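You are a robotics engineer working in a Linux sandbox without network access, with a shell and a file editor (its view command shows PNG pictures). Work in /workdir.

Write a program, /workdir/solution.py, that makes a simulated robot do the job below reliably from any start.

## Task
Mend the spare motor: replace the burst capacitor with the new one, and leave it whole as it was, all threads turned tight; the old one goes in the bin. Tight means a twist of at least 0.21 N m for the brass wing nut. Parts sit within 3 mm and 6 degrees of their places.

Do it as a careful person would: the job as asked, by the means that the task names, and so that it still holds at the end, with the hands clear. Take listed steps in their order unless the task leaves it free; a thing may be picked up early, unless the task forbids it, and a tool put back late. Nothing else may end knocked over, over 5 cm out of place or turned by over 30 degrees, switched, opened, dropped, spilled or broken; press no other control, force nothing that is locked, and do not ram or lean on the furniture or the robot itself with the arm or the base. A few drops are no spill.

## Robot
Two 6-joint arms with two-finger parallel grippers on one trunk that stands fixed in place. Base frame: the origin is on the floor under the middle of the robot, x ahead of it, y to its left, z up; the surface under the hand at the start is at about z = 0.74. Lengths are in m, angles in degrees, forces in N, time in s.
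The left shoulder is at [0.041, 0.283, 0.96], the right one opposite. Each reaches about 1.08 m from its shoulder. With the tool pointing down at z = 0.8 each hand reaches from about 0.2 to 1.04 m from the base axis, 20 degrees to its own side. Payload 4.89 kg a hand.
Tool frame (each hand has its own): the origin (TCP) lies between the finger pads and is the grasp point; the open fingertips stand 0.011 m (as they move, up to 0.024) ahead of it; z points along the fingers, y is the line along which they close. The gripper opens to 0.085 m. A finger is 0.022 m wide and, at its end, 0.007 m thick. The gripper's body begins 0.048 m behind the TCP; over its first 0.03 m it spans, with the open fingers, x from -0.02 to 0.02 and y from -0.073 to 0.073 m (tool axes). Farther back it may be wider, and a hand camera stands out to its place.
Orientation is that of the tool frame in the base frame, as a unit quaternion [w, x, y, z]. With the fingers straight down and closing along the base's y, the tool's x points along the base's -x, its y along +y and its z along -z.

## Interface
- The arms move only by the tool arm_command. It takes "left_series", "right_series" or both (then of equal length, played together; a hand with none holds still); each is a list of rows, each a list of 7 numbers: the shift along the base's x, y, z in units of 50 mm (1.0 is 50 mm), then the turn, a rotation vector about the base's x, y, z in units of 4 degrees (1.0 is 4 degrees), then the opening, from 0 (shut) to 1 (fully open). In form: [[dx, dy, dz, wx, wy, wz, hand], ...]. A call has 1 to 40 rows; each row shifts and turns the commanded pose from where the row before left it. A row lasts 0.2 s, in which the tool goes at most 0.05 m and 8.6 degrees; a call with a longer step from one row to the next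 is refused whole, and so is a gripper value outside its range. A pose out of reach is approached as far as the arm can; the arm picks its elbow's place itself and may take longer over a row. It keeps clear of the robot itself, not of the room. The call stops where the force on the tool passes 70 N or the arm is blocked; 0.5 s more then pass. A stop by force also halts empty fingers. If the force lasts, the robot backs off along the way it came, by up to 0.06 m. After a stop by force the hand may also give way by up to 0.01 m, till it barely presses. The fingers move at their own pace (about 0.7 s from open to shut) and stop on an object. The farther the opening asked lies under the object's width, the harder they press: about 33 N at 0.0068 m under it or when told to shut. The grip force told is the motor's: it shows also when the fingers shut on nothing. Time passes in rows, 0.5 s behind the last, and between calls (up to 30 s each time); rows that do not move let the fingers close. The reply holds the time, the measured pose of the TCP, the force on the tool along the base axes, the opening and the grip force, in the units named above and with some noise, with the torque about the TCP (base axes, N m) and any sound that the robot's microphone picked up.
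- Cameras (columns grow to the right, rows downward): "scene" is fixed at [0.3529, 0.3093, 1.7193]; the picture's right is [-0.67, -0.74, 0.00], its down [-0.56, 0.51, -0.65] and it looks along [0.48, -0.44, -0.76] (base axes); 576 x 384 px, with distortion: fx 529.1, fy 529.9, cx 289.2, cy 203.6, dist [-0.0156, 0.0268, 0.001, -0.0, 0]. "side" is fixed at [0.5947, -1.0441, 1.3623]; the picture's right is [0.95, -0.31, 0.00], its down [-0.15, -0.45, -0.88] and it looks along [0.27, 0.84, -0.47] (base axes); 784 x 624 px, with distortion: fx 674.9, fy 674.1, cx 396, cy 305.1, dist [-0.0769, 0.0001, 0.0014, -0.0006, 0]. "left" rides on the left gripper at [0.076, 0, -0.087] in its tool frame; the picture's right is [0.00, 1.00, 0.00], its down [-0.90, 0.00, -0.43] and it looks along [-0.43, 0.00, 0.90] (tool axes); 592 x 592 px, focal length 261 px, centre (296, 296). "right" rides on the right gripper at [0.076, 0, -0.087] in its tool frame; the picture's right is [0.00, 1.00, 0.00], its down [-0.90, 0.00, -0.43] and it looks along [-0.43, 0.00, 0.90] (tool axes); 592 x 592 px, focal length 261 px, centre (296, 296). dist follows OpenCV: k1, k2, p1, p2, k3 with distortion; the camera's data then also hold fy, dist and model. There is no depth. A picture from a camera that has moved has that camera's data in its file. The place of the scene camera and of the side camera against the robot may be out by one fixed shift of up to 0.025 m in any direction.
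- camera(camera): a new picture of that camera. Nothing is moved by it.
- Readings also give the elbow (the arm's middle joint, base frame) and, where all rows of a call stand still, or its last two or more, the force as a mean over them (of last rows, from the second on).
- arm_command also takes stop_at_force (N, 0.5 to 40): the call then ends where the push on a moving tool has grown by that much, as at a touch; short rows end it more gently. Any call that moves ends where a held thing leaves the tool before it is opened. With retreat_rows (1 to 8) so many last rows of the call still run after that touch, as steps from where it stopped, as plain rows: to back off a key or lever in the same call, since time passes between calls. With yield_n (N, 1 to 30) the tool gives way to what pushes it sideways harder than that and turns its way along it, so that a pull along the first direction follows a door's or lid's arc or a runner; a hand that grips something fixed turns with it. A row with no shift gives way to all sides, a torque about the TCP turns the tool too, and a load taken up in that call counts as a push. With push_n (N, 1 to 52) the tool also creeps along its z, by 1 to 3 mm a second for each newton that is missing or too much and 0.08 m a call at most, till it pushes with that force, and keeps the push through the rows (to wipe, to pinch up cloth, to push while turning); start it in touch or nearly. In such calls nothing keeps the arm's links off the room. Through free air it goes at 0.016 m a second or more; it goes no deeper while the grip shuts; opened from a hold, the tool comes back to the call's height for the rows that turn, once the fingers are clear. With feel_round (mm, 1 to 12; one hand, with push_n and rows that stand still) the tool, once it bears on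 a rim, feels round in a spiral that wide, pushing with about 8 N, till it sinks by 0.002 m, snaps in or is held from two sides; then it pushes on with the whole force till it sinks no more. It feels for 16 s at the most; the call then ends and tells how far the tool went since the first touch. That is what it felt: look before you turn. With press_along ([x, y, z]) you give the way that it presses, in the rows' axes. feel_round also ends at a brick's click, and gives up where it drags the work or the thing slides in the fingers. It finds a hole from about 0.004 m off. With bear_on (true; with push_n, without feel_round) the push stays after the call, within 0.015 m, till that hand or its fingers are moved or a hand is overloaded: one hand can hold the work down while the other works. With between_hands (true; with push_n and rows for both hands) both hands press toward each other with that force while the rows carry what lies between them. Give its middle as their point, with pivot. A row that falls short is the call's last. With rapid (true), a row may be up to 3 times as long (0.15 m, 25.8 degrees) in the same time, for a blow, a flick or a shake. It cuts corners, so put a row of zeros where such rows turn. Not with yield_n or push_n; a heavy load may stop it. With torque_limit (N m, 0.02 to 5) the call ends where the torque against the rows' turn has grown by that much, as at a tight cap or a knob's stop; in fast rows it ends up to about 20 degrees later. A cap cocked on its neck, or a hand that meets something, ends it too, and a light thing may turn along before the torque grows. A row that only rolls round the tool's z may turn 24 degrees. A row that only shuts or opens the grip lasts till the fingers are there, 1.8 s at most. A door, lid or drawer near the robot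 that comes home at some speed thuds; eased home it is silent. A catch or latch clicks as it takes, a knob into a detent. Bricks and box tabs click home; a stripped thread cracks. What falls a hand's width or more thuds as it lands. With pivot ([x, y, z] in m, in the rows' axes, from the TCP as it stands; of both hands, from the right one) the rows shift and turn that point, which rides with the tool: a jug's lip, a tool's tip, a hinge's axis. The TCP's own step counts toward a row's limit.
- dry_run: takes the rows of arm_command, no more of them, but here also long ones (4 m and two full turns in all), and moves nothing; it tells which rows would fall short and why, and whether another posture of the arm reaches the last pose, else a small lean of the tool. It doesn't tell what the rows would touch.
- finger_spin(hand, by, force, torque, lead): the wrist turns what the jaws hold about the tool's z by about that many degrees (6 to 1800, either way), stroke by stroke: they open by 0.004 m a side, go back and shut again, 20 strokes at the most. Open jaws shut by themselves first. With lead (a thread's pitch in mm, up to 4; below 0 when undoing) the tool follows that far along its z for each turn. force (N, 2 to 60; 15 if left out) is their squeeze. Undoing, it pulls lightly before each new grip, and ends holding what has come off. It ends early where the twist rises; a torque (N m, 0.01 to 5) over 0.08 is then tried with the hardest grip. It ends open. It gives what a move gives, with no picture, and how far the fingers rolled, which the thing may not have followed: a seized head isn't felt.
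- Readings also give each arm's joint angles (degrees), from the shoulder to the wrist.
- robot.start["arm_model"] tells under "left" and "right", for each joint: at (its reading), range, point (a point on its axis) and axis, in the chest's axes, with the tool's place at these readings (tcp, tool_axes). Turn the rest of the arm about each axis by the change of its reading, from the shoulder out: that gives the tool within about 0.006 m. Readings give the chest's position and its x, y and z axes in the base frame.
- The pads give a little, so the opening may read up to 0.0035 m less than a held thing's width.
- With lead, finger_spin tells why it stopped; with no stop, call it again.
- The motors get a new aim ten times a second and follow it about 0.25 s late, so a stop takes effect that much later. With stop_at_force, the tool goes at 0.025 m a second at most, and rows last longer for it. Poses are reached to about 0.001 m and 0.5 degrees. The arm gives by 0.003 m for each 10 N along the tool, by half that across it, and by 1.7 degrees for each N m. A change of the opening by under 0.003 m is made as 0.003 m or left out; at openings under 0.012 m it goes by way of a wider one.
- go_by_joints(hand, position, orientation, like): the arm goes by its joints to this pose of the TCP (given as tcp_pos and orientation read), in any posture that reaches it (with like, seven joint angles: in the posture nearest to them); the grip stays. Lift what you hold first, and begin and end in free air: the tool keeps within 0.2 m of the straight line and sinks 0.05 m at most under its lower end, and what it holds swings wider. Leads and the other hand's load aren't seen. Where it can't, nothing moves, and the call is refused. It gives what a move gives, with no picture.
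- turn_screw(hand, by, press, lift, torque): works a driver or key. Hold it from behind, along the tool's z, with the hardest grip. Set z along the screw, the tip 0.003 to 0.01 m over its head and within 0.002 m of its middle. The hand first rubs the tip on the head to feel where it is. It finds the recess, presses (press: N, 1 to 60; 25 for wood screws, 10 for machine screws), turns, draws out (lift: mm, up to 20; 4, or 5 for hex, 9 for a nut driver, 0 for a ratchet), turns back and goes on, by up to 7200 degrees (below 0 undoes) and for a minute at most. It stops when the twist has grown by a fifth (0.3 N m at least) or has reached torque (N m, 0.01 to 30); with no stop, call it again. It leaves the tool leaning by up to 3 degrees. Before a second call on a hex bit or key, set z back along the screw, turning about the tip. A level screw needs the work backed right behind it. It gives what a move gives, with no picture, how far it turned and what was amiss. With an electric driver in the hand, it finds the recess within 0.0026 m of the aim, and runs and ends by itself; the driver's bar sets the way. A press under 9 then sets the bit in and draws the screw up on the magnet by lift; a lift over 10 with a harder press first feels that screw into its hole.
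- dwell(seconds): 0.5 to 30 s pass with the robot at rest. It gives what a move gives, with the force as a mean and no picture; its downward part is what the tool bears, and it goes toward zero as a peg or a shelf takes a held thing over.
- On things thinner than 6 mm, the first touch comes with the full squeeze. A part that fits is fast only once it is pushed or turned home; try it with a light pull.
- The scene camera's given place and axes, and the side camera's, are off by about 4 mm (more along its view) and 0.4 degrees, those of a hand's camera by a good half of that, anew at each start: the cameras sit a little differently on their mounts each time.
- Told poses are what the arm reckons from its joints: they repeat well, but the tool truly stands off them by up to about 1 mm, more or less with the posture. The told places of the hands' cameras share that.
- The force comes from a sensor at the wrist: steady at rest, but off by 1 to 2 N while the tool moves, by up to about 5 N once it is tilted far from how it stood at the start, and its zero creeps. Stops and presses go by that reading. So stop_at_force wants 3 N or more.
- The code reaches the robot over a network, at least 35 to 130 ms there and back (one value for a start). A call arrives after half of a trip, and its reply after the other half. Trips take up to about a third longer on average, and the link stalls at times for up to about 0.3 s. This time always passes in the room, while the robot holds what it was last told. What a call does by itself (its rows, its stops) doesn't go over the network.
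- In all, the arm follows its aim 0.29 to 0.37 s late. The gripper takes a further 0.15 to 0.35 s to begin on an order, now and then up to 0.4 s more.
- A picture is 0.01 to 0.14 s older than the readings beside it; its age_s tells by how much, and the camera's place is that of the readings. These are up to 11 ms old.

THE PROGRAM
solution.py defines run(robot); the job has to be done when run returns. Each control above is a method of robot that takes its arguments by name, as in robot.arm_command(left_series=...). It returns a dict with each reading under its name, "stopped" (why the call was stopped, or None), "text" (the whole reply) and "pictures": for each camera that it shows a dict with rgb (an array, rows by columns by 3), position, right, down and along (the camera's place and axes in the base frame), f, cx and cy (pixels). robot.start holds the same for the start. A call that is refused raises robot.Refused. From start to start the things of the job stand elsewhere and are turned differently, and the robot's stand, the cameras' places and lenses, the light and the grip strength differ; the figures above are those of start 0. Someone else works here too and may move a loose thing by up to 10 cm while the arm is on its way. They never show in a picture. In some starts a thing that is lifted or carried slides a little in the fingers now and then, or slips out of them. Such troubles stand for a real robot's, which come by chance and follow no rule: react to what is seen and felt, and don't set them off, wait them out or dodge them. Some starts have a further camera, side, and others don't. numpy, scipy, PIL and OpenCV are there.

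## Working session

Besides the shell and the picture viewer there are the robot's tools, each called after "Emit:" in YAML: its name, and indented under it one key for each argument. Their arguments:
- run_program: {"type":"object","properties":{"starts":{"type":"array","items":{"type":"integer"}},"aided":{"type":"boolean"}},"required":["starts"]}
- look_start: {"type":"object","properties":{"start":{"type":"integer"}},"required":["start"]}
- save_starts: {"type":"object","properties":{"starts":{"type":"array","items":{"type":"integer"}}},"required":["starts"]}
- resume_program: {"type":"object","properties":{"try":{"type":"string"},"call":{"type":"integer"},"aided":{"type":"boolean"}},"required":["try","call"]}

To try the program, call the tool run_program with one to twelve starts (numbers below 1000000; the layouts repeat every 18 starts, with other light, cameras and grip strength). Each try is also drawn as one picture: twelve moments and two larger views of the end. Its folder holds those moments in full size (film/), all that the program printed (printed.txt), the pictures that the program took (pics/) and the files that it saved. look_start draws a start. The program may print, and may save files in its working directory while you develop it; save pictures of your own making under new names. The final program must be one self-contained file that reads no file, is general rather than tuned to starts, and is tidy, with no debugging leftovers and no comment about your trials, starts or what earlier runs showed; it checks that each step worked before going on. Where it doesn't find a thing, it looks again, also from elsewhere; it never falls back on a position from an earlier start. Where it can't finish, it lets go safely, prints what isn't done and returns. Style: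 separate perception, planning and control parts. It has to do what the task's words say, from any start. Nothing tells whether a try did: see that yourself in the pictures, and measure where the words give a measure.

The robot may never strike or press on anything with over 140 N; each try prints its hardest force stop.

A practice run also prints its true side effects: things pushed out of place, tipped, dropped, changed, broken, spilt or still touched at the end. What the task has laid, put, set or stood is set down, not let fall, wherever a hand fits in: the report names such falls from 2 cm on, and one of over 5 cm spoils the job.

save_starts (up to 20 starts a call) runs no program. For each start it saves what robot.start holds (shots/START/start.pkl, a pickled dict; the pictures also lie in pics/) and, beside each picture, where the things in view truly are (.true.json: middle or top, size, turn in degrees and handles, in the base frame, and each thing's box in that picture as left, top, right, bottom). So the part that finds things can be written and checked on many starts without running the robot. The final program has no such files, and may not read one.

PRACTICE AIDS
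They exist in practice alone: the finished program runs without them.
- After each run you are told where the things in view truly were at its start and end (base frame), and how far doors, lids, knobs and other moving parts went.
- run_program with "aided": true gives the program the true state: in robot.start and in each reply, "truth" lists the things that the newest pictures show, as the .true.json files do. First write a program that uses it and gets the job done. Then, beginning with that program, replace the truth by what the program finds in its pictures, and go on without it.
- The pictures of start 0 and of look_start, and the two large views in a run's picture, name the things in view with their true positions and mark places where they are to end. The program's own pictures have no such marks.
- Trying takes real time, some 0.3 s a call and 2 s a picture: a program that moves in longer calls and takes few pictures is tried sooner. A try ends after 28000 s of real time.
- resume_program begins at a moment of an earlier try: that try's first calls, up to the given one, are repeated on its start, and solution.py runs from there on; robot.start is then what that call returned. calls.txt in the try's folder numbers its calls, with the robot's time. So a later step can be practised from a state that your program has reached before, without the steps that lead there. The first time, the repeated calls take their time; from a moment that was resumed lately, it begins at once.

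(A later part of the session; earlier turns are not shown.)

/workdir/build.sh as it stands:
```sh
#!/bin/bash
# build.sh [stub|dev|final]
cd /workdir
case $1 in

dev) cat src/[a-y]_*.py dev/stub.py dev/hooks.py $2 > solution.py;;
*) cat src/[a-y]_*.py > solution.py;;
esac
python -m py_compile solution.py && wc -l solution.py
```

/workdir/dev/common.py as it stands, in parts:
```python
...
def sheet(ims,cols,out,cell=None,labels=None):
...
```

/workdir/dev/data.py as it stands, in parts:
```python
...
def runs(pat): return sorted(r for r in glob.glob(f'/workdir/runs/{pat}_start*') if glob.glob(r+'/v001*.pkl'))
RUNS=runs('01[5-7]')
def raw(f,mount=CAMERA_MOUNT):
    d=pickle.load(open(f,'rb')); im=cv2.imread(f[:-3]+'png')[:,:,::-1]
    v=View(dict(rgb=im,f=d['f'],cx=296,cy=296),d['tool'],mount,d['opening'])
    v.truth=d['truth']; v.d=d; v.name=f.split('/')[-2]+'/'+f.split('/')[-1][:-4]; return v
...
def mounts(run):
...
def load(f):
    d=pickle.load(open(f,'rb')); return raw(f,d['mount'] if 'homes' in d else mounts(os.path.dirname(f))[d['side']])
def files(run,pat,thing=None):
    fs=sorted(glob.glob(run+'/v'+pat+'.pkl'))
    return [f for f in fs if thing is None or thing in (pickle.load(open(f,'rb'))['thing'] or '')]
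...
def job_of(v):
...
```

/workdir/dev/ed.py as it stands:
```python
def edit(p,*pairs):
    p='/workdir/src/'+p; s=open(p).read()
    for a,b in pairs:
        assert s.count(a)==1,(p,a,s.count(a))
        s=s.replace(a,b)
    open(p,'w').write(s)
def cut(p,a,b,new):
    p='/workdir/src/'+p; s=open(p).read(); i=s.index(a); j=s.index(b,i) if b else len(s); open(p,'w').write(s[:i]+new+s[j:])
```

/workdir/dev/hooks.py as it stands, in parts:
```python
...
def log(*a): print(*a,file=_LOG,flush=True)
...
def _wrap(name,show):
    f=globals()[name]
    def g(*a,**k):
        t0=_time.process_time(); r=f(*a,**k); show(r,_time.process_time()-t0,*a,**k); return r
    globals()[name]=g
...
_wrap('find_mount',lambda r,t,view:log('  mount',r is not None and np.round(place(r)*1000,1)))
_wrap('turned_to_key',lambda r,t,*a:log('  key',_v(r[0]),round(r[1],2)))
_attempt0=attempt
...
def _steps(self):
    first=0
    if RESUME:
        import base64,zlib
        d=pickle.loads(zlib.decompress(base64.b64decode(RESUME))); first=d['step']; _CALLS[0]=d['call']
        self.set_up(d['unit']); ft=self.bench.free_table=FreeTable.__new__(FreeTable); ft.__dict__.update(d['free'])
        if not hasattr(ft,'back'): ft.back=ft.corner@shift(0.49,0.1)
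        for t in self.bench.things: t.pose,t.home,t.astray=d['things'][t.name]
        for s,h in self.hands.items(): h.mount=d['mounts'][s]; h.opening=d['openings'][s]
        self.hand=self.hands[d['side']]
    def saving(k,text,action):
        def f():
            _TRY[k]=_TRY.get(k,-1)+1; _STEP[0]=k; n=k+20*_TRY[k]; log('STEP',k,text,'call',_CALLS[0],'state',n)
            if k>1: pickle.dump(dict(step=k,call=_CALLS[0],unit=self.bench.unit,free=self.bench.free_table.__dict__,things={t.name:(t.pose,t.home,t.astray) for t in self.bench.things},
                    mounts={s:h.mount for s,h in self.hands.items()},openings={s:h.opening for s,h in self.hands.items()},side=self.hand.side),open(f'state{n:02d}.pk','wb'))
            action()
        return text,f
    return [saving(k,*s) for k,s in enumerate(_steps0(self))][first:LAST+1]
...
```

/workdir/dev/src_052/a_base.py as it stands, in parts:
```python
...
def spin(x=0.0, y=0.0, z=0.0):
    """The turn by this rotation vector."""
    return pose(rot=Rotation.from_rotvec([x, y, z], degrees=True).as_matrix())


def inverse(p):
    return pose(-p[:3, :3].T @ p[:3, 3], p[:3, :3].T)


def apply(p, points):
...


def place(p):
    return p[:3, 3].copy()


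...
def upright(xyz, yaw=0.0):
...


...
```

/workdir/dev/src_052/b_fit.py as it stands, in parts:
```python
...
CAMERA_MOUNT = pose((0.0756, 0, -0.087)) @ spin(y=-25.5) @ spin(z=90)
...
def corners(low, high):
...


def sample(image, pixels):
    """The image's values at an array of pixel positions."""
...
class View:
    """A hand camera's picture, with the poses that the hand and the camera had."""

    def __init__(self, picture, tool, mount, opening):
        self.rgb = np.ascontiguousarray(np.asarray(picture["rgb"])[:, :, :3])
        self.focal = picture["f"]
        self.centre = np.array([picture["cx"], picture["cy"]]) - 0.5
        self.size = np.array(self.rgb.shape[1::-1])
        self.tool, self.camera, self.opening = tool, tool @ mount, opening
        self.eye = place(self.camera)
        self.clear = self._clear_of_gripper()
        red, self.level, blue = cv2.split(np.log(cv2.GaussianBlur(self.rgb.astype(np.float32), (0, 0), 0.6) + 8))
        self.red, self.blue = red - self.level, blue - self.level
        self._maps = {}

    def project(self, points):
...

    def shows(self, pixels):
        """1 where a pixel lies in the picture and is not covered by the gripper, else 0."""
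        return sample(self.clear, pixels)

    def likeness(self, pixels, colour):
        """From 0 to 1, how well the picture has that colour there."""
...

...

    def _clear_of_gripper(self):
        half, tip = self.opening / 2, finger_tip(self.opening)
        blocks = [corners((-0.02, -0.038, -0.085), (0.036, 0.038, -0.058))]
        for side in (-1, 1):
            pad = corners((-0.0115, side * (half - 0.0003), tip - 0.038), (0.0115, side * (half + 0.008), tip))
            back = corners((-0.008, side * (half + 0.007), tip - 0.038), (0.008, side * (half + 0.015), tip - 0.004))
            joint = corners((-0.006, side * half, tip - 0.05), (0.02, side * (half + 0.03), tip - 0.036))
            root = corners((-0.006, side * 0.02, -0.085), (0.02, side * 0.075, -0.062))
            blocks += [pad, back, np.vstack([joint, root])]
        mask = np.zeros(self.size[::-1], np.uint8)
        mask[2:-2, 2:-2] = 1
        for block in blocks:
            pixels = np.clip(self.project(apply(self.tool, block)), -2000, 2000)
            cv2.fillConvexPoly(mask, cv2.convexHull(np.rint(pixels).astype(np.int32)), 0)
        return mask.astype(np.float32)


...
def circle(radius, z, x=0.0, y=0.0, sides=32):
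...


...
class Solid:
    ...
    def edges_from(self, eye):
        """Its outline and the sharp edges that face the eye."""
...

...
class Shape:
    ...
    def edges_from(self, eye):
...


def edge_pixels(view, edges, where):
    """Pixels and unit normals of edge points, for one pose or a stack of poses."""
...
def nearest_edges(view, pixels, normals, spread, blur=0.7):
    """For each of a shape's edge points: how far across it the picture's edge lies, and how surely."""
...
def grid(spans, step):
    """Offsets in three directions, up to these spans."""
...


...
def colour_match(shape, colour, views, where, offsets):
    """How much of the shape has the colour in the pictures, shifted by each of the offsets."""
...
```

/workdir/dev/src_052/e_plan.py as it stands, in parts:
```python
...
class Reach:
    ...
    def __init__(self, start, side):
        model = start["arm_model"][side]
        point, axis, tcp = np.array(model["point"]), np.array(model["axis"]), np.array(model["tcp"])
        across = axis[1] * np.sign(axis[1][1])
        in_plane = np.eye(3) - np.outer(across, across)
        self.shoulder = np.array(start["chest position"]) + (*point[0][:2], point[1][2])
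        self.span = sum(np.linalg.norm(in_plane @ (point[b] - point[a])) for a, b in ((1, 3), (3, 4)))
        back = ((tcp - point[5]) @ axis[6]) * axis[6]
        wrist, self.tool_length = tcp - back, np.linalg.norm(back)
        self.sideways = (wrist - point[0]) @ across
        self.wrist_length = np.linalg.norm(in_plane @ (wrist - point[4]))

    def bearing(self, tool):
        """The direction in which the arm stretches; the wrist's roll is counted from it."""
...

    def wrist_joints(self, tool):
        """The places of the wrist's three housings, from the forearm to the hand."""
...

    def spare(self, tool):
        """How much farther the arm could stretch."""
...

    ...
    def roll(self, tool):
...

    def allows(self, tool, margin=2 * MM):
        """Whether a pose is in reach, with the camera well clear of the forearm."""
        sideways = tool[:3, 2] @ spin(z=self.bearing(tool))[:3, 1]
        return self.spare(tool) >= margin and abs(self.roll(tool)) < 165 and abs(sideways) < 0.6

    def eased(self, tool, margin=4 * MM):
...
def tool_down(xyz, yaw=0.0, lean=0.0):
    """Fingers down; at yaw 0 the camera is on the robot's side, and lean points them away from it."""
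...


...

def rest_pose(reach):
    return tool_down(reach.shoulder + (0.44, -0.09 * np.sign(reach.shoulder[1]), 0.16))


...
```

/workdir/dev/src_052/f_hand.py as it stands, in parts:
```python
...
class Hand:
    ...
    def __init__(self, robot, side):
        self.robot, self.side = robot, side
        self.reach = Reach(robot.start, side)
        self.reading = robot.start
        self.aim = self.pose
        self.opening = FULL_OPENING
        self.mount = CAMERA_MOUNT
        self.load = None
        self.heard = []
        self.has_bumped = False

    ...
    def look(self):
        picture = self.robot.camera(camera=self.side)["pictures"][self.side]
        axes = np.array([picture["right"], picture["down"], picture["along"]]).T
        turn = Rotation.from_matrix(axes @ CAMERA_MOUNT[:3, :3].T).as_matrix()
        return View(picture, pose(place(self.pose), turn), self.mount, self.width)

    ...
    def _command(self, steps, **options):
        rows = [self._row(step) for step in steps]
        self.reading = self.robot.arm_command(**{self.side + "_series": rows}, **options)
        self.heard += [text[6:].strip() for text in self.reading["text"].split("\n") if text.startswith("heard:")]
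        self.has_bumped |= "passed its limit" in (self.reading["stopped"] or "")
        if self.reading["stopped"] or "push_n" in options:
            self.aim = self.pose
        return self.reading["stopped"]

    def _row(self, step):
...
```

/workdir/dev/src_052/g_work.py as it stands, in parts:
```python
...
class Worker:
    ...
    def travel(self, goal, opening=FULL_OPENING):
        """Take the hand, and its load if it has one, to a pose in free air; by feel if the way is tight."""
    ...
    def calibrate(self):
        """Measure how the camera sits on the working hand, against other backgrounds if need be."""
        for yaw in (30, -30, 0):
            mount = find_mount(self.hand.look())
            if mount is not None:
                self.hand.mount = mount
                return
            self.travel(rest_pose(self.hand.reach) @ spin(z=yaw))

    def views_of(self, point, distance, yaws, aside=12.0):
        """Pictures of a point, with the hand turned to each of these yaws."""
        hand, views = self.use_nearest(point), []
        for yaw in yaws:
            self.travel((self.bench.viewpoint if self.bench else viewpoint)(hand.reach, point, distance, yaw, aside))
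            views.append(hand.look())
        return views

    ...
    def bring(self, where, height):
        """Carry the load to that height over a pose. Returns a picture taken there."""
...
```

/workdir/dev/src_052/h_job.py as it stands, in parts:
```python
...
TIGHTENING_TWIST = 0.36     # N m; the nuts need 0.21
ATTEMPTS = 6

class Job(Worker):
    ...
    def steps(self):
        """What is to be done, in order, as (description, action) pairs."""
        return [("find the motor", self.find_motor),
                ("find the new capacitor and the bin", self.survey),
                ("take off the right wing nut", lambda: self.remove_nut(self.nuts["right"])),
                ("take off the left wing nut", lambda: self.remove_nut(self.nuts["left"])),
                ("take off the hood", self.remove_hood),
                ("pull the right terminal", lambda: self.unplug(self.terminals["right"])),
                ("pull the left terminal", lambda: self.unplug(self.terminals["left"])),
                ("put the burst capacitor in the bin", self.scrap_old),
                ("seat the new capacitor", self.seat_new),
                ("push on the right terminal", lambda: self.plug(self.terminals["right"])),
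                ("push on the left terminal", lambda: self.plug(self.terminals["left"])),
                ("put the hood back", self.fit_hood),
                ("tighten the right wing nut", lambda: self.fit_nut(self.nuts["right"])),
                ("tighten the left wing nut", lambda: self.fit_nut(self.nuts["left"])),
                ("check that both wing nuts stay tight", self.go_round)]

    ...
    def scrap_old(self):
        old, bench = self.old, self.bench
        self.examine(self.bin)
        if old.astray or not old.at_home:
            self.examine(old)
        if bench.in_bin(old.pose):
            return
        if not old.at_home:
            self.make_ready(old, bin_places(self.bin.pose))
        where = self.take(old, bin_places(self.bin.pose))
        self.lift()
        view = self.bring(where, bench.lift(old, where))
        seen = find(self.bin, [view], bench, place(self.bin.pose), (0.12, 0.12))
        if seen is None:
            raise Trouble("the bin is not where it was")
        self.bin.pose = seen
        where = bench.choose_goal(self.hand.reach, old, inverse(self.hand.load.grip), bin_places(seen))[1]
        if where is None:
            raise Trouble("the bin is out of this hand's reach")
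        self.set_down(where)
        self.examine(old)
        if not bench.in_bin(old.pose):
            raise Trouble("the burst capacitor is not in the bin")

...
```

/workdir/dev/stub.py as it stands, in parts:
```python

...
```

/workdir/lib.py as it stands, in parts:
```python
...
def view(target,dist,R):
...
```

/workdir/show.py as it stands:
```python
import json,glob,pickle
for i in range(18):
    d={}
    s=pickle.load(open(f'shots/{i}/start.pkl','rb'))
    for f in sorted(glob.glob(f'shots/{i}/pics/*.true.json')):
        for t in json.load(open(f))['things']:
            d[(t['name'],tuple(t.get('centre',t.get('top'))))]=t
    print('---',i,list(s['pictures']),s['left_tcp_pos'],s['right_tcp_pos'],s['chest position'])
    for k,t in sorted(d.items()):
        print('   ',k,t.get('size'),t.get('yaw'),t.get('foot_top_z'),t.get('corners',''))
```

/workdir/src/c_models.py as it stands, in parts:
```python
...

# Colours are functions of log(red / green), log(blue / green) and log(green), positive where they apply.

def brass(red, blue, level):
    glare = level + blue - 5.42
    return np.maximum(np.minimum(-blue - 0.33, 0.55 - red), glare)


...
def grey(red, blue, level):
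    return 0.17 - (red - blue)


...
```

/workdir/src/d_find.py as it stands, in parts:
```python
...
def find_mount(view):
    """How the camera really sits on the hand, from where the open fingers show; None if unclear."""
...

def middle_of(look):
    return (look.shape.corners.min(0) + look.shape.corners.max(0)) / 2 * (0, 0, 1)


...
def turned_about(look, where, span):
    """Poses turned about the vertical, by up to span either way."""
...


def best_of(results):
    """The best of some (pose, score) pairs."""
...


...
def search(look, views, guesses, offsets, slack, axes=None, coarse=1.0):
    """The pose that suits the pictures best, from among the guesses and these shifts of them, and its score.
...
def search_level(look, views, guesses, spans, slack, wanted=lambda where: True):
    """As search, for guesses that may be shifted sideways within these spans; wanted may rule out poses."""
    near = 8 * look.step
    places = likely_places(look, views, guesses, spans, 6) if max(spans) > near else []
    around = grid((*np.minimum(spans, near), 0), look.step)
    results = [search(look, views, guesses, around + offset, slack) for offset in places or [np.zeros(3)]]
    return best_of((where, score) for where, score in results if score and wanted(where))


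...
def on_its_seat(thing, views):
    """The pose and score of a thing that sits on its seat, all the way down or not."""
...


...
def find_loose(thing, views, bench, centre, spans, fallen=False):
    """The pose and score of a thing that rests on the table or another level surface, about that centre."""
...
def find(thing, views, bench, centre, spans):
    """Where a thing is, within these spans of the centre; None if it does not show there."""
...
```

```bash
cd /workdir && python - <<'E'
exec(open('/workdir/dev/ed.py').read())
edit('b_fit.py',
('''        self.clear = self._clear_of_gripper()
''','''        self.clear = np.pad(np.ones(self.size[::-1] - 4, np.float32), 2)
        self._mask_gripper()
'''),
('''    def _clear_of_gripper(self):
''','''    def mask(self, points):
        """Leave out what is hidden by a convex body with these corners."""
        pixels = np.clip(self.project(points), -2000, 2000)
        cv2.fillConvexPoly(self.clear, cv2.convexHull(np.rint(pixels).astype(np.int32)), 0)

    def _mask_gripper(self):
'''),
('''        mask = np.zeros(self.size[::-1], np.uint8)
        mask[2:-2, 2:-2] = 1
        for block in blocks:
            pixels = np.clip(self.project(apply(self.tool, block)), -2000, 2000)
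            cv2.fillConvexPoly(mask, cv2.convexHull(np.rint(pixels).astype(np.int32)), 0)
        return mask.astype(np.float32)
''','''        for block in blocks:
            self.mask(apply(self.tool, block))
'''),
('"""1 where a pixel lies in the picture and is not covered by the gripper, else 0."""','"""1 where a pixel lies in the picture and is not masked, else 0."""'))
edit('e_plan.py',
('''def rest_pose(reach):
    return tool_down(reach.shoulder + (0.44, -0.09 * np.sign(reach.shoulder[1]), 0.16))
''','''def rest_pose(reach, swing=40):
    """Where a hand waits, with its arm folded and swung that far outward."""
    return upright(reach.shoulder, reach.side * swing) @ tool_down((0.44, -0.09 * reach.side, 0.16))
'''),
('''        self.span = sum(''','''        self.side = np.sign(self.shoulder[1])
        self.span = sum('''),
('''        """Whether a pose is in reach, with the camera well clear of the forearm."""
        sideways = tool[:3, 2] @ spin(z=self.bearing(tool))[:3, 1]
        return self.spare(tool) >= margin and abs(self.roll(tool)) < 165 and abs(sideways) < 0.6
''','''        """Whether a pose is in reach, with the camera well clear of the forearm and the wrist of the other arm."""
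        sideways = tool[:3, 2] @ spin(z=self.bearing(tool))[:3, 1]
        across = -self.side * self.wrist_joints(tool)[:, 1]
        return self.spare(tool) >= margin and abs(self.roll(tool)) < 165 and abs(sideways) < 0.6 and across.max() < 0.33
'''))
edit('f_hand.py',
('''        self.has_bumped |= "passed its limit" in (self.reading["stopped"] or "")
        if self.reading["stopped"] or "push_n" in options:
            self.aim = self.pose
        return self.reading["stopped"]
''','''        stopped = self.reading["stopped"]
        self.has_bumped |= "passed its limit" in (stopped or "")
        if stopped or "push_n" in options:
            self.aim = self.pose
        elif gap(self.pose, self.aim)[0] > 0.03:
            self.aim, stopped = self.pose, "stopped short of its aim"
        return stopped
'''))
edit('g_work.py',
('''        for yaw in (30, -30, 0):
            mount = find_mount(self.hand.look())
            if mount is not None:
                self.hand.mount = mount
                return
            self.travel(rest_pose(self.hand.reach) @ spin(z=yaw))
''','''        for yaw in (0, 30, -30):
            self.travel(rest_pose(self.hand.reach, 0) @ spin(z=yaw))
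            mount = find_mount(self.hand.look())
            if mount is not None:
                self.hand.mount = mount
                return
'''))
edit('h_job.py',('ATTEMPTS = 6','ATTEMPTS = 8'),
('''        seen = find(self.bin, [view]''','''        view.mask(apply(view.tool @ self.hand.load.grip, old.look.shape.corners))
        seen = find(self.bin, [view]'''))
E
cat > dev/t48.py <<'E'
import os; os.environ['OMP_NUM_THREADS']='1'; os.environ['OPENBLAS_NUM_THREADS']='1'
exec(open('/workdir/dev/data.py').read()); cv2.setNumThreads(1)
out=[]
for f in sorted(glob.glob('/workdir/runs/05[0-4]*/v*scrap_old-bring.pkl')+glob.glob('/workdir/runs/04[57]*/v*scrap_old-bring.pkl')):
    v=load(f); j=job_of(v); b=j.by['bin']
    if gap(v.tool,b.pose)[0]>0.17 or np.hypot(*(place(v.tool)-place(b.pose))[:2])>0.05: continue
    w0,s0=find_loose(b,[v],j.bench,place(b.pose),(0.12,0.12))
    v.mask(apply(v.tool@v.d['grip'],j.by['burst capacitor'].look.shape.corners))
    w,s=find_loose(b,[v],j.bench,place(b.pose),(0.12,0.12))
    out.append((round(float(s),2),round(float(s0),2),w is not None and round(gap(w,b.pose)[0]*1000),f[14:-24]))
out.sort(); print(len(out)); print(out[:14]); print([o[0] for o in out]); print(max(o[2] for o in out))
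E
python dev/t48.py
```

```text
89
[(0.2, 0.38, 24, '047_start215/v0'), (0.21, 0.42, 28, '047_start205/v0'), (0.23, 0.34, 10, '054_start252/v0'), (0.24, 0.39, 9, '047_start205/v0'), (0.26, 0.38, 18, '047_start210/v0'), (0.3, 0.47, 17, '054_start246/v0'), (0.33, 0.39, 19, '054_start255/v0'), (0.34, 0.3, 12, '054_start250/v0'), (0.34, 0.37, 12, '047_start211/v0'), (0.34, 0.38, 12, '047_start214/v0'), (0.35, 0.36, 12, '052_start232/v0'), (0.37, 0.44, 10, '054_start247/v0'), (0.38, 0.39, 15, '052_start228/v0'), (0.39, 0.31, 8, '051_start216/v0')]
[0.2, 0.21, 0.23, 0.24, 0.26, 0.3, 0.33, 0.34, 0.34, 0.34, 0.35, 0.37, 0.38, 0.39, 0.41, 0.41, 0.42, 0.44, 0.44, 0.45, 0.45, 0.46, 0.46, 0.46, 0.47, 0.48, 0.49, 0.49, 0.5, 0.51, 0.51, 0.51, 0.51, 0.51, 0.51, 0.51, 0.52, 0.52, 0.53, 0.53, 0.53, 0.53, 0.54, 0.55, 0.55, 0.55, 0.56, 0.56, 0.56, 0.56, 0.58, 0.58, 0.58, 0.58, 0.59, 0.59, 0.59, 0.59, 0.59, 0.59, 0.59, 0.59, 0.6, 0.6, 0.6, 0.61, 0.62, 0.62, 0.64, 0.65, 0.66, 0.66, 0.66, 0.66, 0.67, 0.67, 0.68, 0.68, 0.69, 0.69, 0.72, 0.72, 0.72, 0.73, 0.73, 0.75, 0.75, 0.77, 0.82]
28
```

```bash
cd /workdir && python - <<'E'
exec(open('/workdir/dev/ed.py').read())
edit('d_find.py',('for offset in places or [np.zeros(3)]]\n    return best_of((where, score) for where, score in results if score and wanted','for offset in [np.zeros(3), *places]]\n    return best_of((where, score) for where, score in results if score and wanted'))
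E
python dev/t48.py
```

```text
89
[(0.44, 0.3, 15, '054_start250/v0'), (0.44, 0.31, 13, '054_start251/v0'), (0.45, 0.27, 15, '047_start212/v0'), (0.45, 0.29, 1, '045_start199/v0'), (0.45, 0.31, 0, '051_start216/v0'), (0.46, 0.34, 3, '047_start209/v0'), (0.46, 0.35, 13, '054_start250/v0'), (0.47, 0.31, 2, '054_start252/v0'), (0.47, 0.34, 5, '054_start252/v0'), (0.51, 0.28, 3, '054_start248/v0'), (0.51, 0.29, 3, '054_start248/v0'), (0.51, 0.29, 3, '054_start248/v0'), (0.51, 0.34, 14, '047_start215/v0'), (0.51, 0.37, 4, '045_start198/v0')]
[0.44, 0.44, 0.45, 0.45, 0.45, 0.46, 0.46, 0.47, 0.47, 0.51, 0.51, 0.51, 0.51, 0.51, 0.52, 0.53, 0.53, 0.53, 0.55, 0.55, 0.55, 0.55, 0.55, 0.55, 0.56, 0.56, 0.56, 0.56, 0.57, 0.58, 0.58, 0.58, 0.58, 0.59, 0.59, 0.59, 0.59, 0.59, 0.59, 0.59, 0.59, 0.6, 0.6, 0.6, 0.6, 0.6, 0.6, 0.6, 0.61, 0.61, 0.61, 0.62, 0.62, 0.62, 0.63, 0.63, 0.64, 0.64, 0.64, 0.65, 0.66, 0.66, 0.66, 0.66, 0.66, 0.66, 0.66, 0.66, 0.67, 0.67, 0.67, 0.67, 0.68, 0.68, 0.68, 0.69, 0.69, 0.71, 0.72, 0.72, 0.72, 0.73, 0.73, 0.75, 0.75, 0.75, 0.76, 0.77, 0.82]
15
```

```bash
cd /workdir && cat > dev/t49.py <<'E'
import glob,re,sys,numpy as np,collections
D=collections.defaultdict(list)
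for f in sorted(glob.glob('/workdir/runs/*/log.txt')):
    run=f.split('/')[-2]
    if int(run[:3])<int(sys.argv[1]): continue
    look=''; dirty=False
    for l in open(f):
        if l.startswith('STEP'): dirty=int(l.split()[-1])>=20 if 'state' in l else False
        if l.startswith('  LOOK'): look=l.split()[1][6:]; n=l.split()[1][:3]
        if dirty: continue
        m=re.match(r'  (find|adjusted|held|unit) ([a-z ]*)(\([0-9., ]+\))?.*\[([0-9., ]+)\] [0-9.]+s',l)
        if m:
            s=max(map(float,m.group(4).split(',')))
            D[(m.group(1),re.sub('left |right ','',m.group(2)).strip(),(m.group(3) or '')[1:5],look)].append((s,f"{run[:3]}_{run[9:]}#{n}"))
        m=re.match(r'  key .* ([-0-9.]+)$',l)
        if m: D[('key','','','')].append((float(m.group(1)),f"{run[:3]}_{run[9:]}#{n}"))
for k,v in sorted(D.items()):
    v.sort()
    if len(v)>5: print(*k,len(v),'med',v[len(v)//2][0],[x[0] for x in v[:5]],v[0][1])
E
python dev/t49.py 43
```

```text
adjusted hood  find_motor 62 med 0.65 [0.53, 0.53, 0.56, 0.56, 0.57] 045_201#007
adjusted hood  fit_hood-grip 44 med 0.77 [0.06, 0.5, 0.57, 0.63, 0.66] 045_201#056
adjusted hood  remove_hood-grip 61 med 0.75 [0.56, 0.64, 0.65, 0.65, 0.65] 052_236#026
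adjusted new capacitor  seat_new-find_key 52 med 0.5 [0.33, 0.36, 0.38, 0.39, 0.39] 054_249#040
adjusted new capacitor  seat_new-grip 52 med 0.67 [0.44, 0.52, 0.52, 0.55, 0.55] 054_249#041
adjusted terminal  plug-grip 87 med 0.74 [0.34, 0.41, 0.51, 0.54, 0.58] 054_247#072
adjusted wing nut  fit_nut-grip 65 med 0.72 [0.0, 0.0, 0.55, 0.57, 0.57] 045_199#062
adjusted wing nut  go_round-grip 60 med 0.7 [0.52, 0.53, 0.53, 0.54, 0.55] 051_227#079
adjusted wing nut  remove_nut-grip 124 med 0.71 [0.55, 0.56, 0.56, 0.57, 0.58] 052_233#018
find bin 0.01 scrap_old-examine 58 med 0.66 [0.5, 0.51, 0.54, 0.55, 0.55] 044_12#059
find bin 0.01 survey-examine 62 med 0.64 [0.35, 0.42, 0.51, 0.52, 0.52] 050_4#013
find bin 0.12 scrap_old-bring 38 med 0.38 [0.0, 0.12, 0.3, 0.31, 0.34] 052_228#034
find bin 0.3, survey-overview 62 med 0.57 [0.4, 0.44, 0.45, 0.48, 0.49] 045_203#011
find burst capacitor 0.01 scrap_old-examine 41 med 0.47 [0.18, 0.34, 0.35, 0.35, 0.36] 049_204#004
find hood 0.01 fit_hood-examine 72 med 0.73 [0.53, 0.55, 0.56, 0.56, 0.57] 047_209#059
find hood 0.01 remove_hood-examine 61 med 0.7 [0.51, 0.55, 0.56, 0.56, 0.57] 054_245#025
find new capacitor 0.01 seat_new-examine 85 med 0.59 [0.14, 0.28, 0.35, 0.35, 0.38] 052_234#056
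find new capacitor 0.01 survey-examine 62 med 0.55 [0.34, 0.38, 0.39, 0.41, 0.44] 054_249#015
find new capacitor 0.3, survey-examine 62 med 0.51 [0.34, 0.37, 0.38, 0.38, 0.38] 054_245#013
find terminal 0.01 plug-examine 87 med 0.58 [0.46, 0.47, 0.48, 0.48, 0.48] 053_242#076
find wing nut 0.01 fit_nut-examine 124 med 0.69 [0.1, 0.51, 0.55, 0.55, 0.57] 048_205#002
find wing nut 0.01 go_round-examine 120 med 0.67 [0.51, 0.53, 0.54, 0.56, 0.56] 045_201#084
find wing nut 0.01 remove_nut-examine 124 med 0.67 [0.55, 0.55, 0.55, 0.56, 0.56] 044_10#021
held burst capacitor  recover 13 med 0.47 [0.42, 0.43, 0.45, 0.45, 0.46] 045_200#032
held burst capacitor  recover-bring 13 med 0.45 [0.42, 0.42, 0.43, 0.44, 0.44] 045_200#033
held burst capacitor  scrap_old-bring 75 med 0.65 [0.44, 0.45, 0.46, 0.48, 0.48] 049_204#023
held hood  fit_hood-bring 31 med 0.76 [0.65, 0.66, 0.66, 0.67, 0.67] 047_210#065
held hood  remove_hood-bring 38 med 0.76 [0.61, 0.63, 0.66, 0.67, 0.67] 045_201#027
held new capacitor  recover 13 med 0.01 [0.0, 0.0, 0.0, 0.01, 0.01] 050_6#067
held new capacitor  recover-bring 13 med 0.02 [0.02, 0.02, 0.02, 0.02, 0.02] 050_6#068
held new capacitor  seat_new-bring 34 med 0.7 [0.36, 0.4, 0.42, 0.56, 0.57] 052_232#074
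held terminal  plug-bring 84 med 0.66 [0.4, 0.41, 0.45, 0.46, 0.48] 045_201#052
held terminal  unplug-bring 110 med 0.87 [0.38, 0.39, 0.4, 0.4, 0.42] 043_12#010
held wing nut  fit_nut-bring 60 med 0.69 [0.16, 0.5, 0.52, 0.56, 0.57] 048_205#010
held wing nut  remove_nut-bring 103 med 0.62 [0.43, 0.45, 0.47, 0.47, 0.47] 044_10#023
key    52 med 2.7 [1.53, 1.57, 1.61, 1.63, 1.69] 054_244#040
unit   find_motor 62 med 0.57 [0.44, 0.46, 0.46, 0.51, 0.51] 045_203#004
```

```bash
cd /workdir && cat > dev/t50.py <<'E'
import os; os.environ['OMP_NUM_THREADS']='1'; os.environ['OPENBLAS_NUM_THREADS']='1'
exec(open('/workdir/dev/data.py').read()); cv2.setNumThreads(1)
def pairs(pat,thing):
    for r in runs('04[3-9]')+runs('05[0-9]')+runs('06[0-9]'):
        fs=files(r,pat,thing)
        for a,b in zip(fs[::2],fs[1::2]):
            if int(b.split('/')[-1][1:4])-int(a.split('/')[-1][1:4])==1: yield a,b
if __name__=='__main__':
    out=[]
    for pat,name in (('*survey-examine','new'),('*scrap_old-examine','burst')):
        out=[]
        for a,b in pairs(pat,name):
            vs=[load(a),load(b)]
            if np.abs(place(vs[0].tool)[2])>1.05: continue
            j=job_of(vs[0]); th=j.thing
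            if th.astray or th.pose is None: continue
            w,s=find_loose(th,vs,j.bench,place(th.pose),(0.015,0.015))
            if w is None: continue
            c=colour_match(th.look.shape,th.look.colour,vs,w,np.zeros((1,3)))[0]
            out.append((round(float(s),2),round(float(s/c),2),round(float(c),2),a[14:27]+a.split('/')[-1][:4]))
        out.sort(); print(name,len(out),out[len(out)//2]); print(*out[:9],sep='\n')
E
python dev/t50.py; cat dev/show.py
```

```text
new 62 (0.55, 0.56, 0.98, '053_start239/v014')
(0.34, 0.49, 0.7, '054_start249/v014')
(0.38, 0.53, 0.72, '044_start11/vv014')
(0.39, 0.53, 0.73, '045_start198/v014')
(0.41, 0.46, 0.9, '045_start199/v014')
(0.44, 0.5, 0.87, '052_start237/v014')
(0.44, 0.5, 0.88, '047_start209/v014')
(0.45, 0.46, 0.99, '045_start201/v014')
(0.46, 0.51, 0.9, '054_start247/v014')
(0.46, 0.54, 0.85, '053_start242/v014')
burst 67 (0.48, 0.59, 0.81, '051_start227/v034')
(0.06, 0.15, 0.41, '053_start243/v048')
(0.13, 0.16, 0.81, '053_start243/v050')
(0.33, 0.38, 0.87, '052_start230/v060')
(0.37, 0.4, 0.93, '052_start230/v042')
(0.37, 0.4, 0.93, '052_start230/v044')
(0.37, 0.42, 0.88, '053_start243/v057')
(0.37, 0.43, 0.86, '054_start248/v072')
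(0.38, 0.41, 0.94, '052_start230/v046')
(0.38, 0.43, 0.89, '049_start204/v020')
exec(open('/workdir/dev/data.py').read())
# show.py RUN n1 n2 ... : crops around the middle of these views
run='/workdir/runs/'+sys.argv[1]; ims=[];L=[]
for n in sys.argv[2:]:
    f=glob.glob(f'{run}/v{int(n):03d}*.png')[0]; im=cv2.imread(f)[60:420,116:476]
    ims.append(cv2.resize((255*(im/255.)**0.8).astype(np.uint8),(600,600),interpolation=cv2.INTER_CUBIC)); L.append(os.path.basename(f))
sheet(ims,min(3,len(ims)),'a',labels=L)
```

```bash
cd /workdir && git status 2>/dev/null | head -1; diff -rq src dev/src_052; head -c 300 solution.py; cat > dev/t51.py <<'E'
exec(open('/workdir/dev/data.py').read())
ims=[];L=[]
for r,n in (('054_start249',14),('054_start249',15),('044_start11',14),('045_start198',14),('045_start199',14),('054_start245',14)):
    f=glob.glob(f'/workdir/runs/{r}/v{n:03d}*.pkl')[0]; v=load(f); j=job_of(v); th=j.thing
    c=v.project(apply(th.pose,middle_of(th.look))).astype(int); im=v.rgb[:,:,::-1].copy()
    px=v.project(apply(th.pose,th.look.shape.core)); lk=v.likeness(px,th.look.colour)
    big=cv2.resize(im[c[1]-75:c[1]+75,c[0]-75:c[0]+75],(420,420),interpolation=cv2.INTER_CUBIC)
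    for p,l in zip(px,lk): cv2.circle(big,tuple(((p-c+75.5)*2.8).astype(int)),2,(0,255,0) if l>0.5 else (0,0,255),-1)
    ims.append(big); L.append(f'{r} {n}'); print(r,np.round(np.sort(sample(v.red-v.blue,px)),2))
sheet(ims,3,'a',labels=L)
E
python dev/t51.py
```

```text
Files src/b_fit.py and dev/src_052/b_fit.py differ
Files src/c_models.py and dev/src_052/c_models.py differ
Files src/d_find.py and dev/src_052/d_find.py differ
Files src/e_plan.py and dev/src_052/e_plan.py differ
Files src/f_hand.py and dev/src_052/f_hand.py differ
Files src/g_work.py and dev/src_052/g_work.py differ
Files src/h_job.py and dev/src_052/h_job.py differ
def run(robot):
    r=robot.arm_command(right_series=[[0,0,0.8,0,0,0,1]]*6+[[-0.4,-0.6,0,0,0,0,1]]*6)
    print(r['text']); print(repr(r['stopped']))
054_start249 [-0.04 -0.04 -0.03 -0.03 -0.02 -0.01 -0.    0.03  0.07  0.07  0.07  0.14  0.16  0.16  0.16  0.16  0.17  0.26]
054_start249 [0.03 0.03 0.04 0.04 0.04 0.04 0.05 0.09 0.09 0.15 0.18 0.2  0.21 0.21 0.21 0.22 0.22 0.23]
044_start11 [0.01 0.01 0.02 0.02 0.05 0.06 0.07 0.08 0.1  0.14 0.14 0.16 0.17 0.17 0.18 0.18 0.21 0.3 ]
045_start198 [-0.02 -0.01 -0.   -0.    0.    0.04  0.05  0.06  0.06  0.09  0.14  0.14  0.16  0.17  0.17  0.17  0.28  0.29]
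045_start199 [-0.03 -0.03 -0.03 -0.02 -0.01 -0.01 -0.    0.03  0.04  0.06  0.06  0.13  0.14  0.14  0.14  0.16  0.22  0.24]
054_start245 [-0.13 -0.12 -0.11 -0.11 -0.1  -0.09 -0.09 -0.04 -0.02  0.01  0.02  0.02  0.03  0.04  0.04  0.05  0.06  0.06]
```

View /workdir/v/a.png

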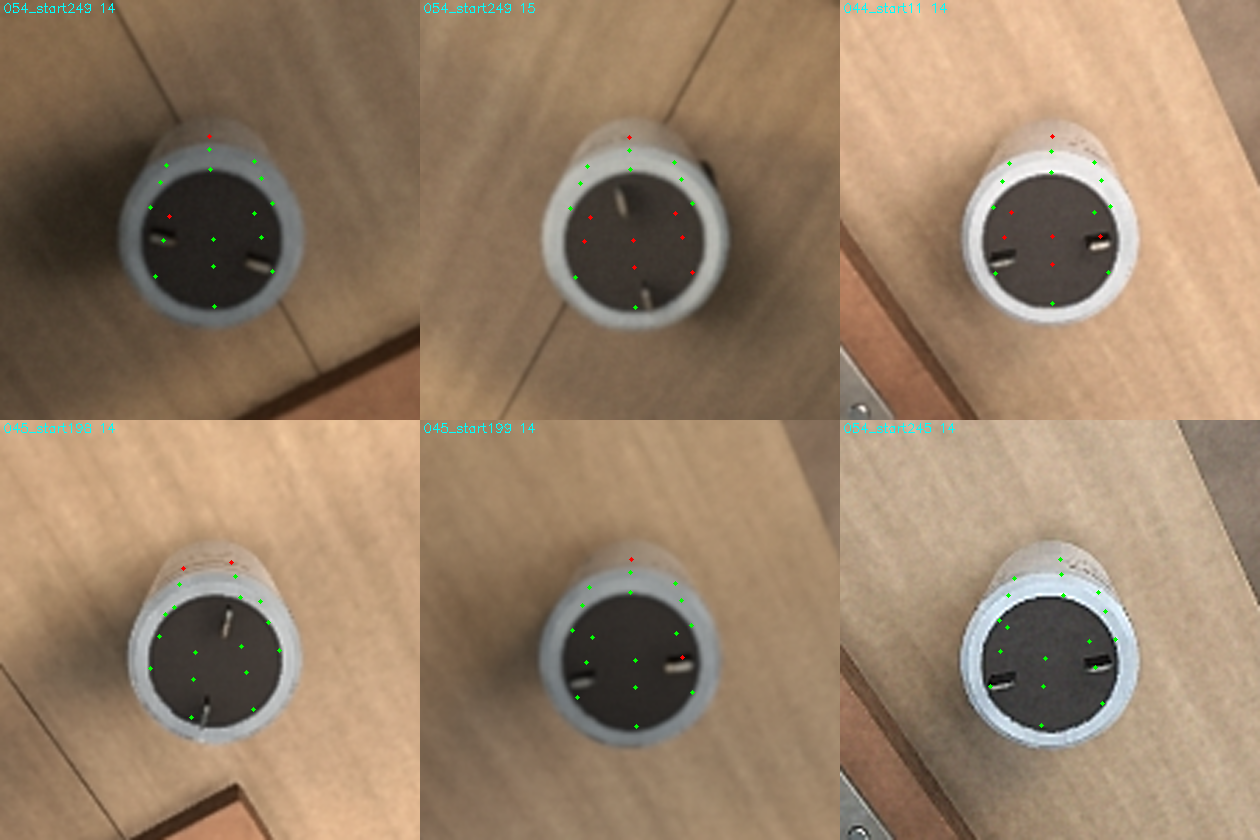

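```bash
cd /workdir && ./build.sh final && cat > dev/t52.py <<'E'
exec(open('/workdir/dev/t50.py').read().split("if __name__")[0])
rows=[]
def med(v,px): return [float(np.median(sample(i,px))) for i in (v.red,v.blue,v.level)]
def gripper(v):
    a=grid((0.006,0,0.01),0.002); h=v.opening/2
    pads=np.vstack([a+(0,s*h,-0.005) for s in (-1,1)])
    yy,xx=np.mgrid[540:585:3,200:392:3]
    return med(v,v.project(apply(v.tool,pads))),med(v,np.dstack([xx,yy]).reshape(-1,2).astype(float))
for a,b in pairs('*survey-examine','new'):
    for f in (a,b):
        v=load(f)
        if v.tool[2,3]>1.05: continue
        j=job_of(v); th=j.thing; w=th.pose
        if w is None: continue
        lid=med(v,v.project(apply(w,CAPACITOR_LID.points))); wood=med(v,v.project(apply(w,circle(0.06,0))))
        allm=[float(np.median(i[v.clear>0])) for i in (v.red,v.blue,v.level)]
        p,bd=gripper(v)
        cal=[g for g in glob.glob(os.path.dirname(f)+f"/v00[1-4]_{v.d['side'][0]}_find_motor-cal*.pkl")]
        pc,bc=gripper(load(cal[0]))
        rows.append([*lid,*wood,*p,*bd,*pc,*bc,*allm])
R=np.array(rows).reshape(len(rows),-1,3); names='lid wood pad body calpad calbody all'.split(); print(len(R))
rb=R[...,0]-R[...,1]
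for k,n in enumerate(names): print(n,'mean',R[:,k].mean(0).round(2),'sd',R[:,k].std(0).round(3),'r-b pct',np.percentile(rb[:,k],[0,5,50,95,100]).round(2),' lid-minus sd',(rb[:,0]-rb[:,k]).std().round(3),' wood-minus sd',(rb[:,1]-rb[:,k]).std().round(3),'lev',(R[:,0,2]-R[:,k,2]).std().round(2))
E
python dev/t52.py
```

```text
2103 solution.py
124
lid mean [ 0.04 -0.02  4.13] sd [0.03 0.03 0.16] r-b pct [-0.06 -0.03  0.06  0.17  0.21]  lid-minus sd 0.0  wood-minus sd 0.025 lev 0.0
wood mean [ 0.14 -0.17  4.98] sd [0.03 0.03 0.15] r-b pct [0.19 0.23 0.31 0.41 0.44]  lid-minus sd 0.025  wood-minus sd 0.0 lev 0.1
pad mean [ 0.08 -0.08  3.85] sd [0.04 0.04 0.17] r-b pct [0.01 0.05 0.15 0.29 0.34]  lid-minus sd 0.041  wood-minus sd 0.041 lev 0.13
body mean [ 0.08 -0.07  3.5 ] sd [0.04 0.04 0.2 ] r-b pct [-0.01  0.03  0.15  0.27  0.39]  lid-minus sd 0.057  wood-minus sd 0.048 lev 0.22
calpad mean [ 0.05 -0.04  4.01] sd [0.05 0.04 0.24] r-b pct [-0.09 -0.02  0.09  0.21  0.3 ]  lid-minus sd 0.054  wood-minus sd 0.056 lev 0.25
calbody mean [ 0.04 -0.03  3.76] sd [0.04 0.04 0.17] r-b pct [-0.1  -0.05  0.06  0.18  0.23]  lid-minus sd 0.046  wood-minus sd 0.049 lev 0.19
all mean [ 0.14 -0.17  4.91] sd [0.03 0.03 0.15] r-b pct [0.2  0.23 0.3  0.39 0.46]  lid-minus sd 0.027  wood-minus sd 0.019 lev 0.14
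```

```bash
cd /workdir && cat > dev/t53.py <<'E'
exec(open('/workdir/dev/t50.py').read().split("if __name__")[0])
rows=[]
def med(v,px): return [float(np.median(sample(i,px))) for i in (v.red,v.blue,v.level)]
def allm(v,sel=None):
    m=v.clear>0
    if sel=='bright': m&=v.level>np.median(v.level[m])
    return [float(np.median(i[m])) for i in (v.red,v.blue,v.level)]
for a,b in pairs('*survey-examine','new'):
    v=load(a)
    if v.tool[2,3]>1.05: continue
    j=job_of(v); w=j.thing.pose
    if w is None: continue
    vs=[v,load(b)]
    lid=np.mean([med(v,v.project(apply(w,CAPACITOR_LID.points))) for v in vs],0); wood=np.mean([med(v,v.project(apply(w,circle(0.06,0)))) for v in vs],0)
    d=os.path.dirname(a); s=v.d['side'][0]
    cal=load(sorted(glob.glob(d+f"/v00*_{s}_find_motor-cal*.pkl"))[0]); fm=load(sorted(glob.glob(d+f"/v00*_{s}_find_motor.pkl"))[0])
    rows.append([lid,wood,allm(cal),allm(cal,'bright'),allm(fm),allm(fm,'bright')])
R=np.array(rows); names='lid wood cal calbright fm fmbright'.split(); print(len(R))
rb=R[...,0]-R[...,1]
for k,n in enumerate(names): print(n,'mean',R[:,k].mean(0).round(3),'sd',R[:,k].std(0).round(3),' lid-minus sd',(rb[:,0]-rb[:,k]).std().round(3),' wood-minus sd',(R[:,1]-R[:,k]).std(0).round(3),(rb[:,1]-rb[:,k]).std().round(3),np.ptp(rb[:,1]-rb[:,k]).round(2))
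E
python dev/t53.py
```

```text
62
lid mean [ 0.04 -0.02  4.13] sd [0.03 0.03 0.14]  lid-minus sd 0.0  wood-minus sd [0.01 0.01 0.09] 0.02 0.11
wood mean [ 0.14 -0.17  4.98] sd [0.03 0.03 0.15]  lid-minus sd 0.02  wood-minus sd [0. 0. 0.] 0.0 0.0
cal mean [ 0.14 -0.15  4.8 ] sd [0.03 0.03 0.11]  lid-minus sd 0.024  wood-minus sd [0.01 0.01 0.12] 0.02 0.09
calbright mean [ 0.15 -0.16  4.94] sd [0.03 0.03 0.11]  lid-minus sd 0.024  wood-minus sd [0.01 0.01 0.12] 0.02 0.1
fm mean [ 0.14 -0.16  4.89] sd [0.03 0.03 0.12]  lid-minus sd 0.023  wood-minus sd [0.01 0.01 0.12] 0.019 0.08
fmbright mean [ 0.15 -0.18  5.04] sd [0.03 0.03 0.11]  lid-minus sd 0.022  wood-minus sd [0.01 0.01 0.12] 0.017 0.08
```

```bash
cd /workdir && python - <<'E'
exec(open('/workdir/dev/ed.py').read())
edit('b_fit.py',
('''    """A hand camera's picture, with the poses that the hand and the camera had."""

    def __init__(self, picture, tool, mount, opening):''','''    """A hand camera's picture, with the poses that the hand and the camera had, and its colour cast taken out."""

    def __init__(self, picture, tool, mount, opening, cast):'''),
('self.red, self.blue = red - self.level, blue - self.level','self.red, self.blue = red - self.level - float(cast[0]), blue - self.level - float(cast[1])'))
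edit('d_find.py',
('''def middle_of(look):''','''def find_cast(view):
    """How far a picture of the brown floor and table is off in red and in blue."""
    tone = np.median([view.red[view.clear > 0], view.blue[view.clear > 0]], axis=1)
    return np.clip(tone - BROWN, -0.1, 0.1)


def middle_of(look):'''))
edit('c_models.py',
('''positive where they apply.

def brass''','''positive where they apply.

BROWN = (0.14, -0.15)


def brass'''),('return 0.17 - (red - blue)','return 0.19 - (red - blue)'))
edit('f_hand.py',('        self.mount = CAMERA_MOUNT\n','        self.mount, self.cast = CAMERA_MOUNT, np.zeros(2)\n'),('self.mount, self.width)','self.mount, self.width, self.cast)'))
edit('g_work.py',
('''        """Measure how the camera sits on the working hand, against other backgrounds if need be."""
        for yaw in (0, 30, -30):
            self.travel(rest_pose(self.hand.reach, 0) @ spin(z=yaw))
            mount = find_mount(self.hand.look())
            if mount is not None:
                self.hand.mount = mount
                return
''','''        """Measure the working hand's colour cast and how its camera sits, against other backgrounds if need be."""
        hand = self.hand
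        for yaw in (0, 30, -30):
            self.travel(rest_pose(hand.reach, 0) @ spin(z=yaw))
            view = hand.look()
            hand.cast, mount = hand.cast + find_cast(view), find_mount(view)
            if mount is not None:
                hand.mount = mount
                return
'''))
s=open('dev/data.py').read()
s=s.replace("def raw(f,mount=CAMERA_MOUNT):","def raw(f,mount=CAMERA_MOUNT,cast=(0,0)):").replace("mount,d['opening'])","mount,d['opening'],cast)")
s=s.replace("""    d=pickle.load(open(f,'rb')); return raw(f,d['mount'] if 'homes' in d else mounts(os.path.dirname(f))[d['side']])""",
"""    d=pickle.load(open(f,'rb')); return raw(f,d['mount'] if 'homes' in d else mounts(os.path.dirname(f))[d['side']],cast_of(os.path.dirname(f),d['side']) if BALANCE[0] else (0,0))
BALANCE=[True]
@functools.lru_cache(None)
def cast_of(run,side):
    c=sorted(glob.glob(f"/workdir/runs/*_{run.split('_')[-1]}/v00*_{side[0]}_find_motor-cal*.pkl"))
    return tuple(find_cast(raw(c[-1]))) if c else (0,0)""")
open('dev/data.py','w').write(s)
s=open('dev/hooks.py').read()
s=s.replace("h.mount=d['mounts'][s];","h.mount=d['mounts'][s]; h.cast=d.get('casts',{}).get(s,h.cast);").replace("mounts={s:h.mount for s,h in self.hands.items()},","mounts={s:h.mount for s,h in self.hands.items()},casts={s:h.cast for s,h in self.hands.items()},")
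s=s.replace("_wrap('turned_to_key'","_wrap('find_cast',lambda r,t,view:log('  cast',np.round(r,3)))\n_wrap('turned_to_key'")
open('dev/hooks.py','w').write(s)
E
cat > dev/t54.py <<'E'
exec(open('/workdir/dev/t50.py').read().split("if __name__")[0])
from multiprocessing import Pool
import collections
def one(r):
    out=[]; fs=sorted(glob.glob(r+'/v*.pkl')); ds=[pickle.load(open(f,'rb')) for f in fs]
    for k in range(len(fs)-1):
        d,e=ds[k],ds[k+1]
        if not d['thing'] or d['astray'] or d['guess'] is None or 'views_of' in d['names'][-1:] and 0: continue
        kind=fs[k].split('/')[-1][7:-4]; pair=kind.endswith('examine') and fs[k+1].endswith(kind+'.pkl') and e['thing']==d['thing'] and e['guess'] is not None and np.allclose(e['guess'],d['guess'])
        if not (pair or kind.endswith('grip')) or d['tool'][2,3]>1.06: continue
        ss=[]
        for bal in (False,True):
            BALANCE[0]=bal; vs=[load(fs[k])]+([load(fs[k+1])] if pair else []); j=job_of(vs[0]); th=j.thing; look=th.look
            if not pair: s=search(look,vs,turned_about(look,th.pose,6),grid((4*MM,4*MM,0),look.step),(2*MM,2*MM,0,0,0,3))[1]
            elif th.at_home: s=on_its_seat(th,vs)[1]
            else: s=find_loose(th,vs,j.bench,apply(th.pose,middle_of(look)),(0.015,0.015))[1]
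            ss.append(round(float(s),2))
        out.append(((d['thing'].replace('right wing','wing').replace('left wing','wing'),'pair' if pair else 'grip'),*ss,r[14:17]+r[23:]+fs[k].split('/')[-1][:4]))
    return out
if __name__=='__main__':
    with Pool(2) as p: R=sum(p.map(one,runs('04[4-7]')+runs('05[14]'),1),[])
    D=collections.defaultdict(list)
    for k,*r in R: D[k].append(r)
    for k,v in sorted(D.items()):
        print(k,len(v),'before',sorted(x[0] for x in v)[:6],np.median([x[0] for x in v]),'after',sorted(x[1] for x in v)[:6],np.median([x[1] for x in v]),min(v,key=lambda x:x[1])[2])
E
time timeout 570 python dev/t54.py
```

```text
('bin', 'pair') 86 before [0.5, 0.51, 0.52, 0.52, 0.54, 0.54] 0.65 after [0.5, 0.51, 0.52, 0.52, 0.54, 0.54] 0.655 04412v058
('burst capacitor', 'pair') 40 before [0.39, 0.39, 0.39, 0.4, 0.4, 0.4] 0.54 after [0.36, 0.38, 0.38, 0.39, 0.4, 0.4] 0.54 051216v034
('hood', 'pair') 100 before [0.51, 0.53, 0.55, 0.55, 0.56, 0.56] 0.72 after [0.51, 0.53, 0.57, 0.57, 0.58, 0.59] 0.73 054245v024
('left terminal', 'pair') 31 before [0.51, 0.54, 0.56, 0.57, 0.58, 0.58] 0.66 after [0.51, 0.52, 0.55, 0.57, 0.58, 0.58] 0.66 054254v049
('new capacitor', 'pair') 108 before [0.06, 0.16, 0.38, 0.38, 0.42, 0.43] 0.595 after [0.07, 0.16, 0.43, 0.45, 0.45, 0.46] 0.61 054247v054
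('right terminal', 'pair') 34 before [0.47, 0.48, 0.48, 0.48, 0.49, 0.49] 0.545 after [0.46, 0.48, 0.49, 0.49, 0.49, 0.5] 0.55 045203v045
('wing nut', 'pair') 322 before [0.35, 0.36, 0.36, 0.51, 0.51, 0.53] 0.67 after [0.35, 0.35, 0.36, 0.51, 0.51, 0.53] 0.67 047205v085
real	4m24.649s
user	7m35.239s
sys	0m5.638s
```

```bash
cd /workdir && grep -A1 "LOOK 05[45]" runs/054_start247/log.txt | cut -c1-200 | head -8; cat > dev/t55.py <<'E'
exec(open('/workdir/dev/data.py').read())
ims=[];L=[]
for r,n in (('051_start216',34),('051_start216',35),('054_start248',72)):
    f=glob.glob(f'/workdir/runs/{r}/v{n:03d}*.pkl')[0]; v=load(f); j=job_of(v); th=j.thing
    w,s=find_loose(th,[v],j.bench,apply(th.pose,middle_of(th.look)),(0.015,0.015))
    c=v.project(apply(w,middle_of(th.look))).astype(int); im=v.rgb[:,:,::-1].copy()
    big=cv2.resize(im[c[1]-70:c[1]+70,c[0]-70:c[0]+70],(420,420),interpolation=cv2.INTER_CUBIC)
    e=th.look.shape.edges_from(apply(inverse(w),v.eye)); px,nm=edge_pixels(v,e,w); m,t=nearest_edges(v,px,nm,0.8)
    for p,l in zip(px,t): cv2.circle(big,tuple(((p-c+70.5)*3).astype(int)),1,(0,255,0) if l>0.5 else (255,0,255),-1)
    ims.append(big); L.append(f'{r} {n} {s:.2f}')
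sheet(ims,3,'a',labels=L)
E
python dev/t55.py
```

```text
  LOOK 054_r_seat_new-examine new capacitor [([0.618, 0.018, 0.762], -25.0, 90)]
767 r seat_new>make_ready>examine>examine>views_of>travel p=[649.3 -76.1 921.8] e=[1.4 0.2 0.2] yaw=-60.1 lean=[-0.  -0.3] F=[-0.1, -0.6, -0.9] Mz=0.0 w=85.2   
  LOOK 055_r_seat_new-examine new capacitor [([0.618, 0.018, 0.762], -25.0, 90)]
  find new capacitor (0.015, 0.015) None [0.06, 0.07] 0.3s 
```

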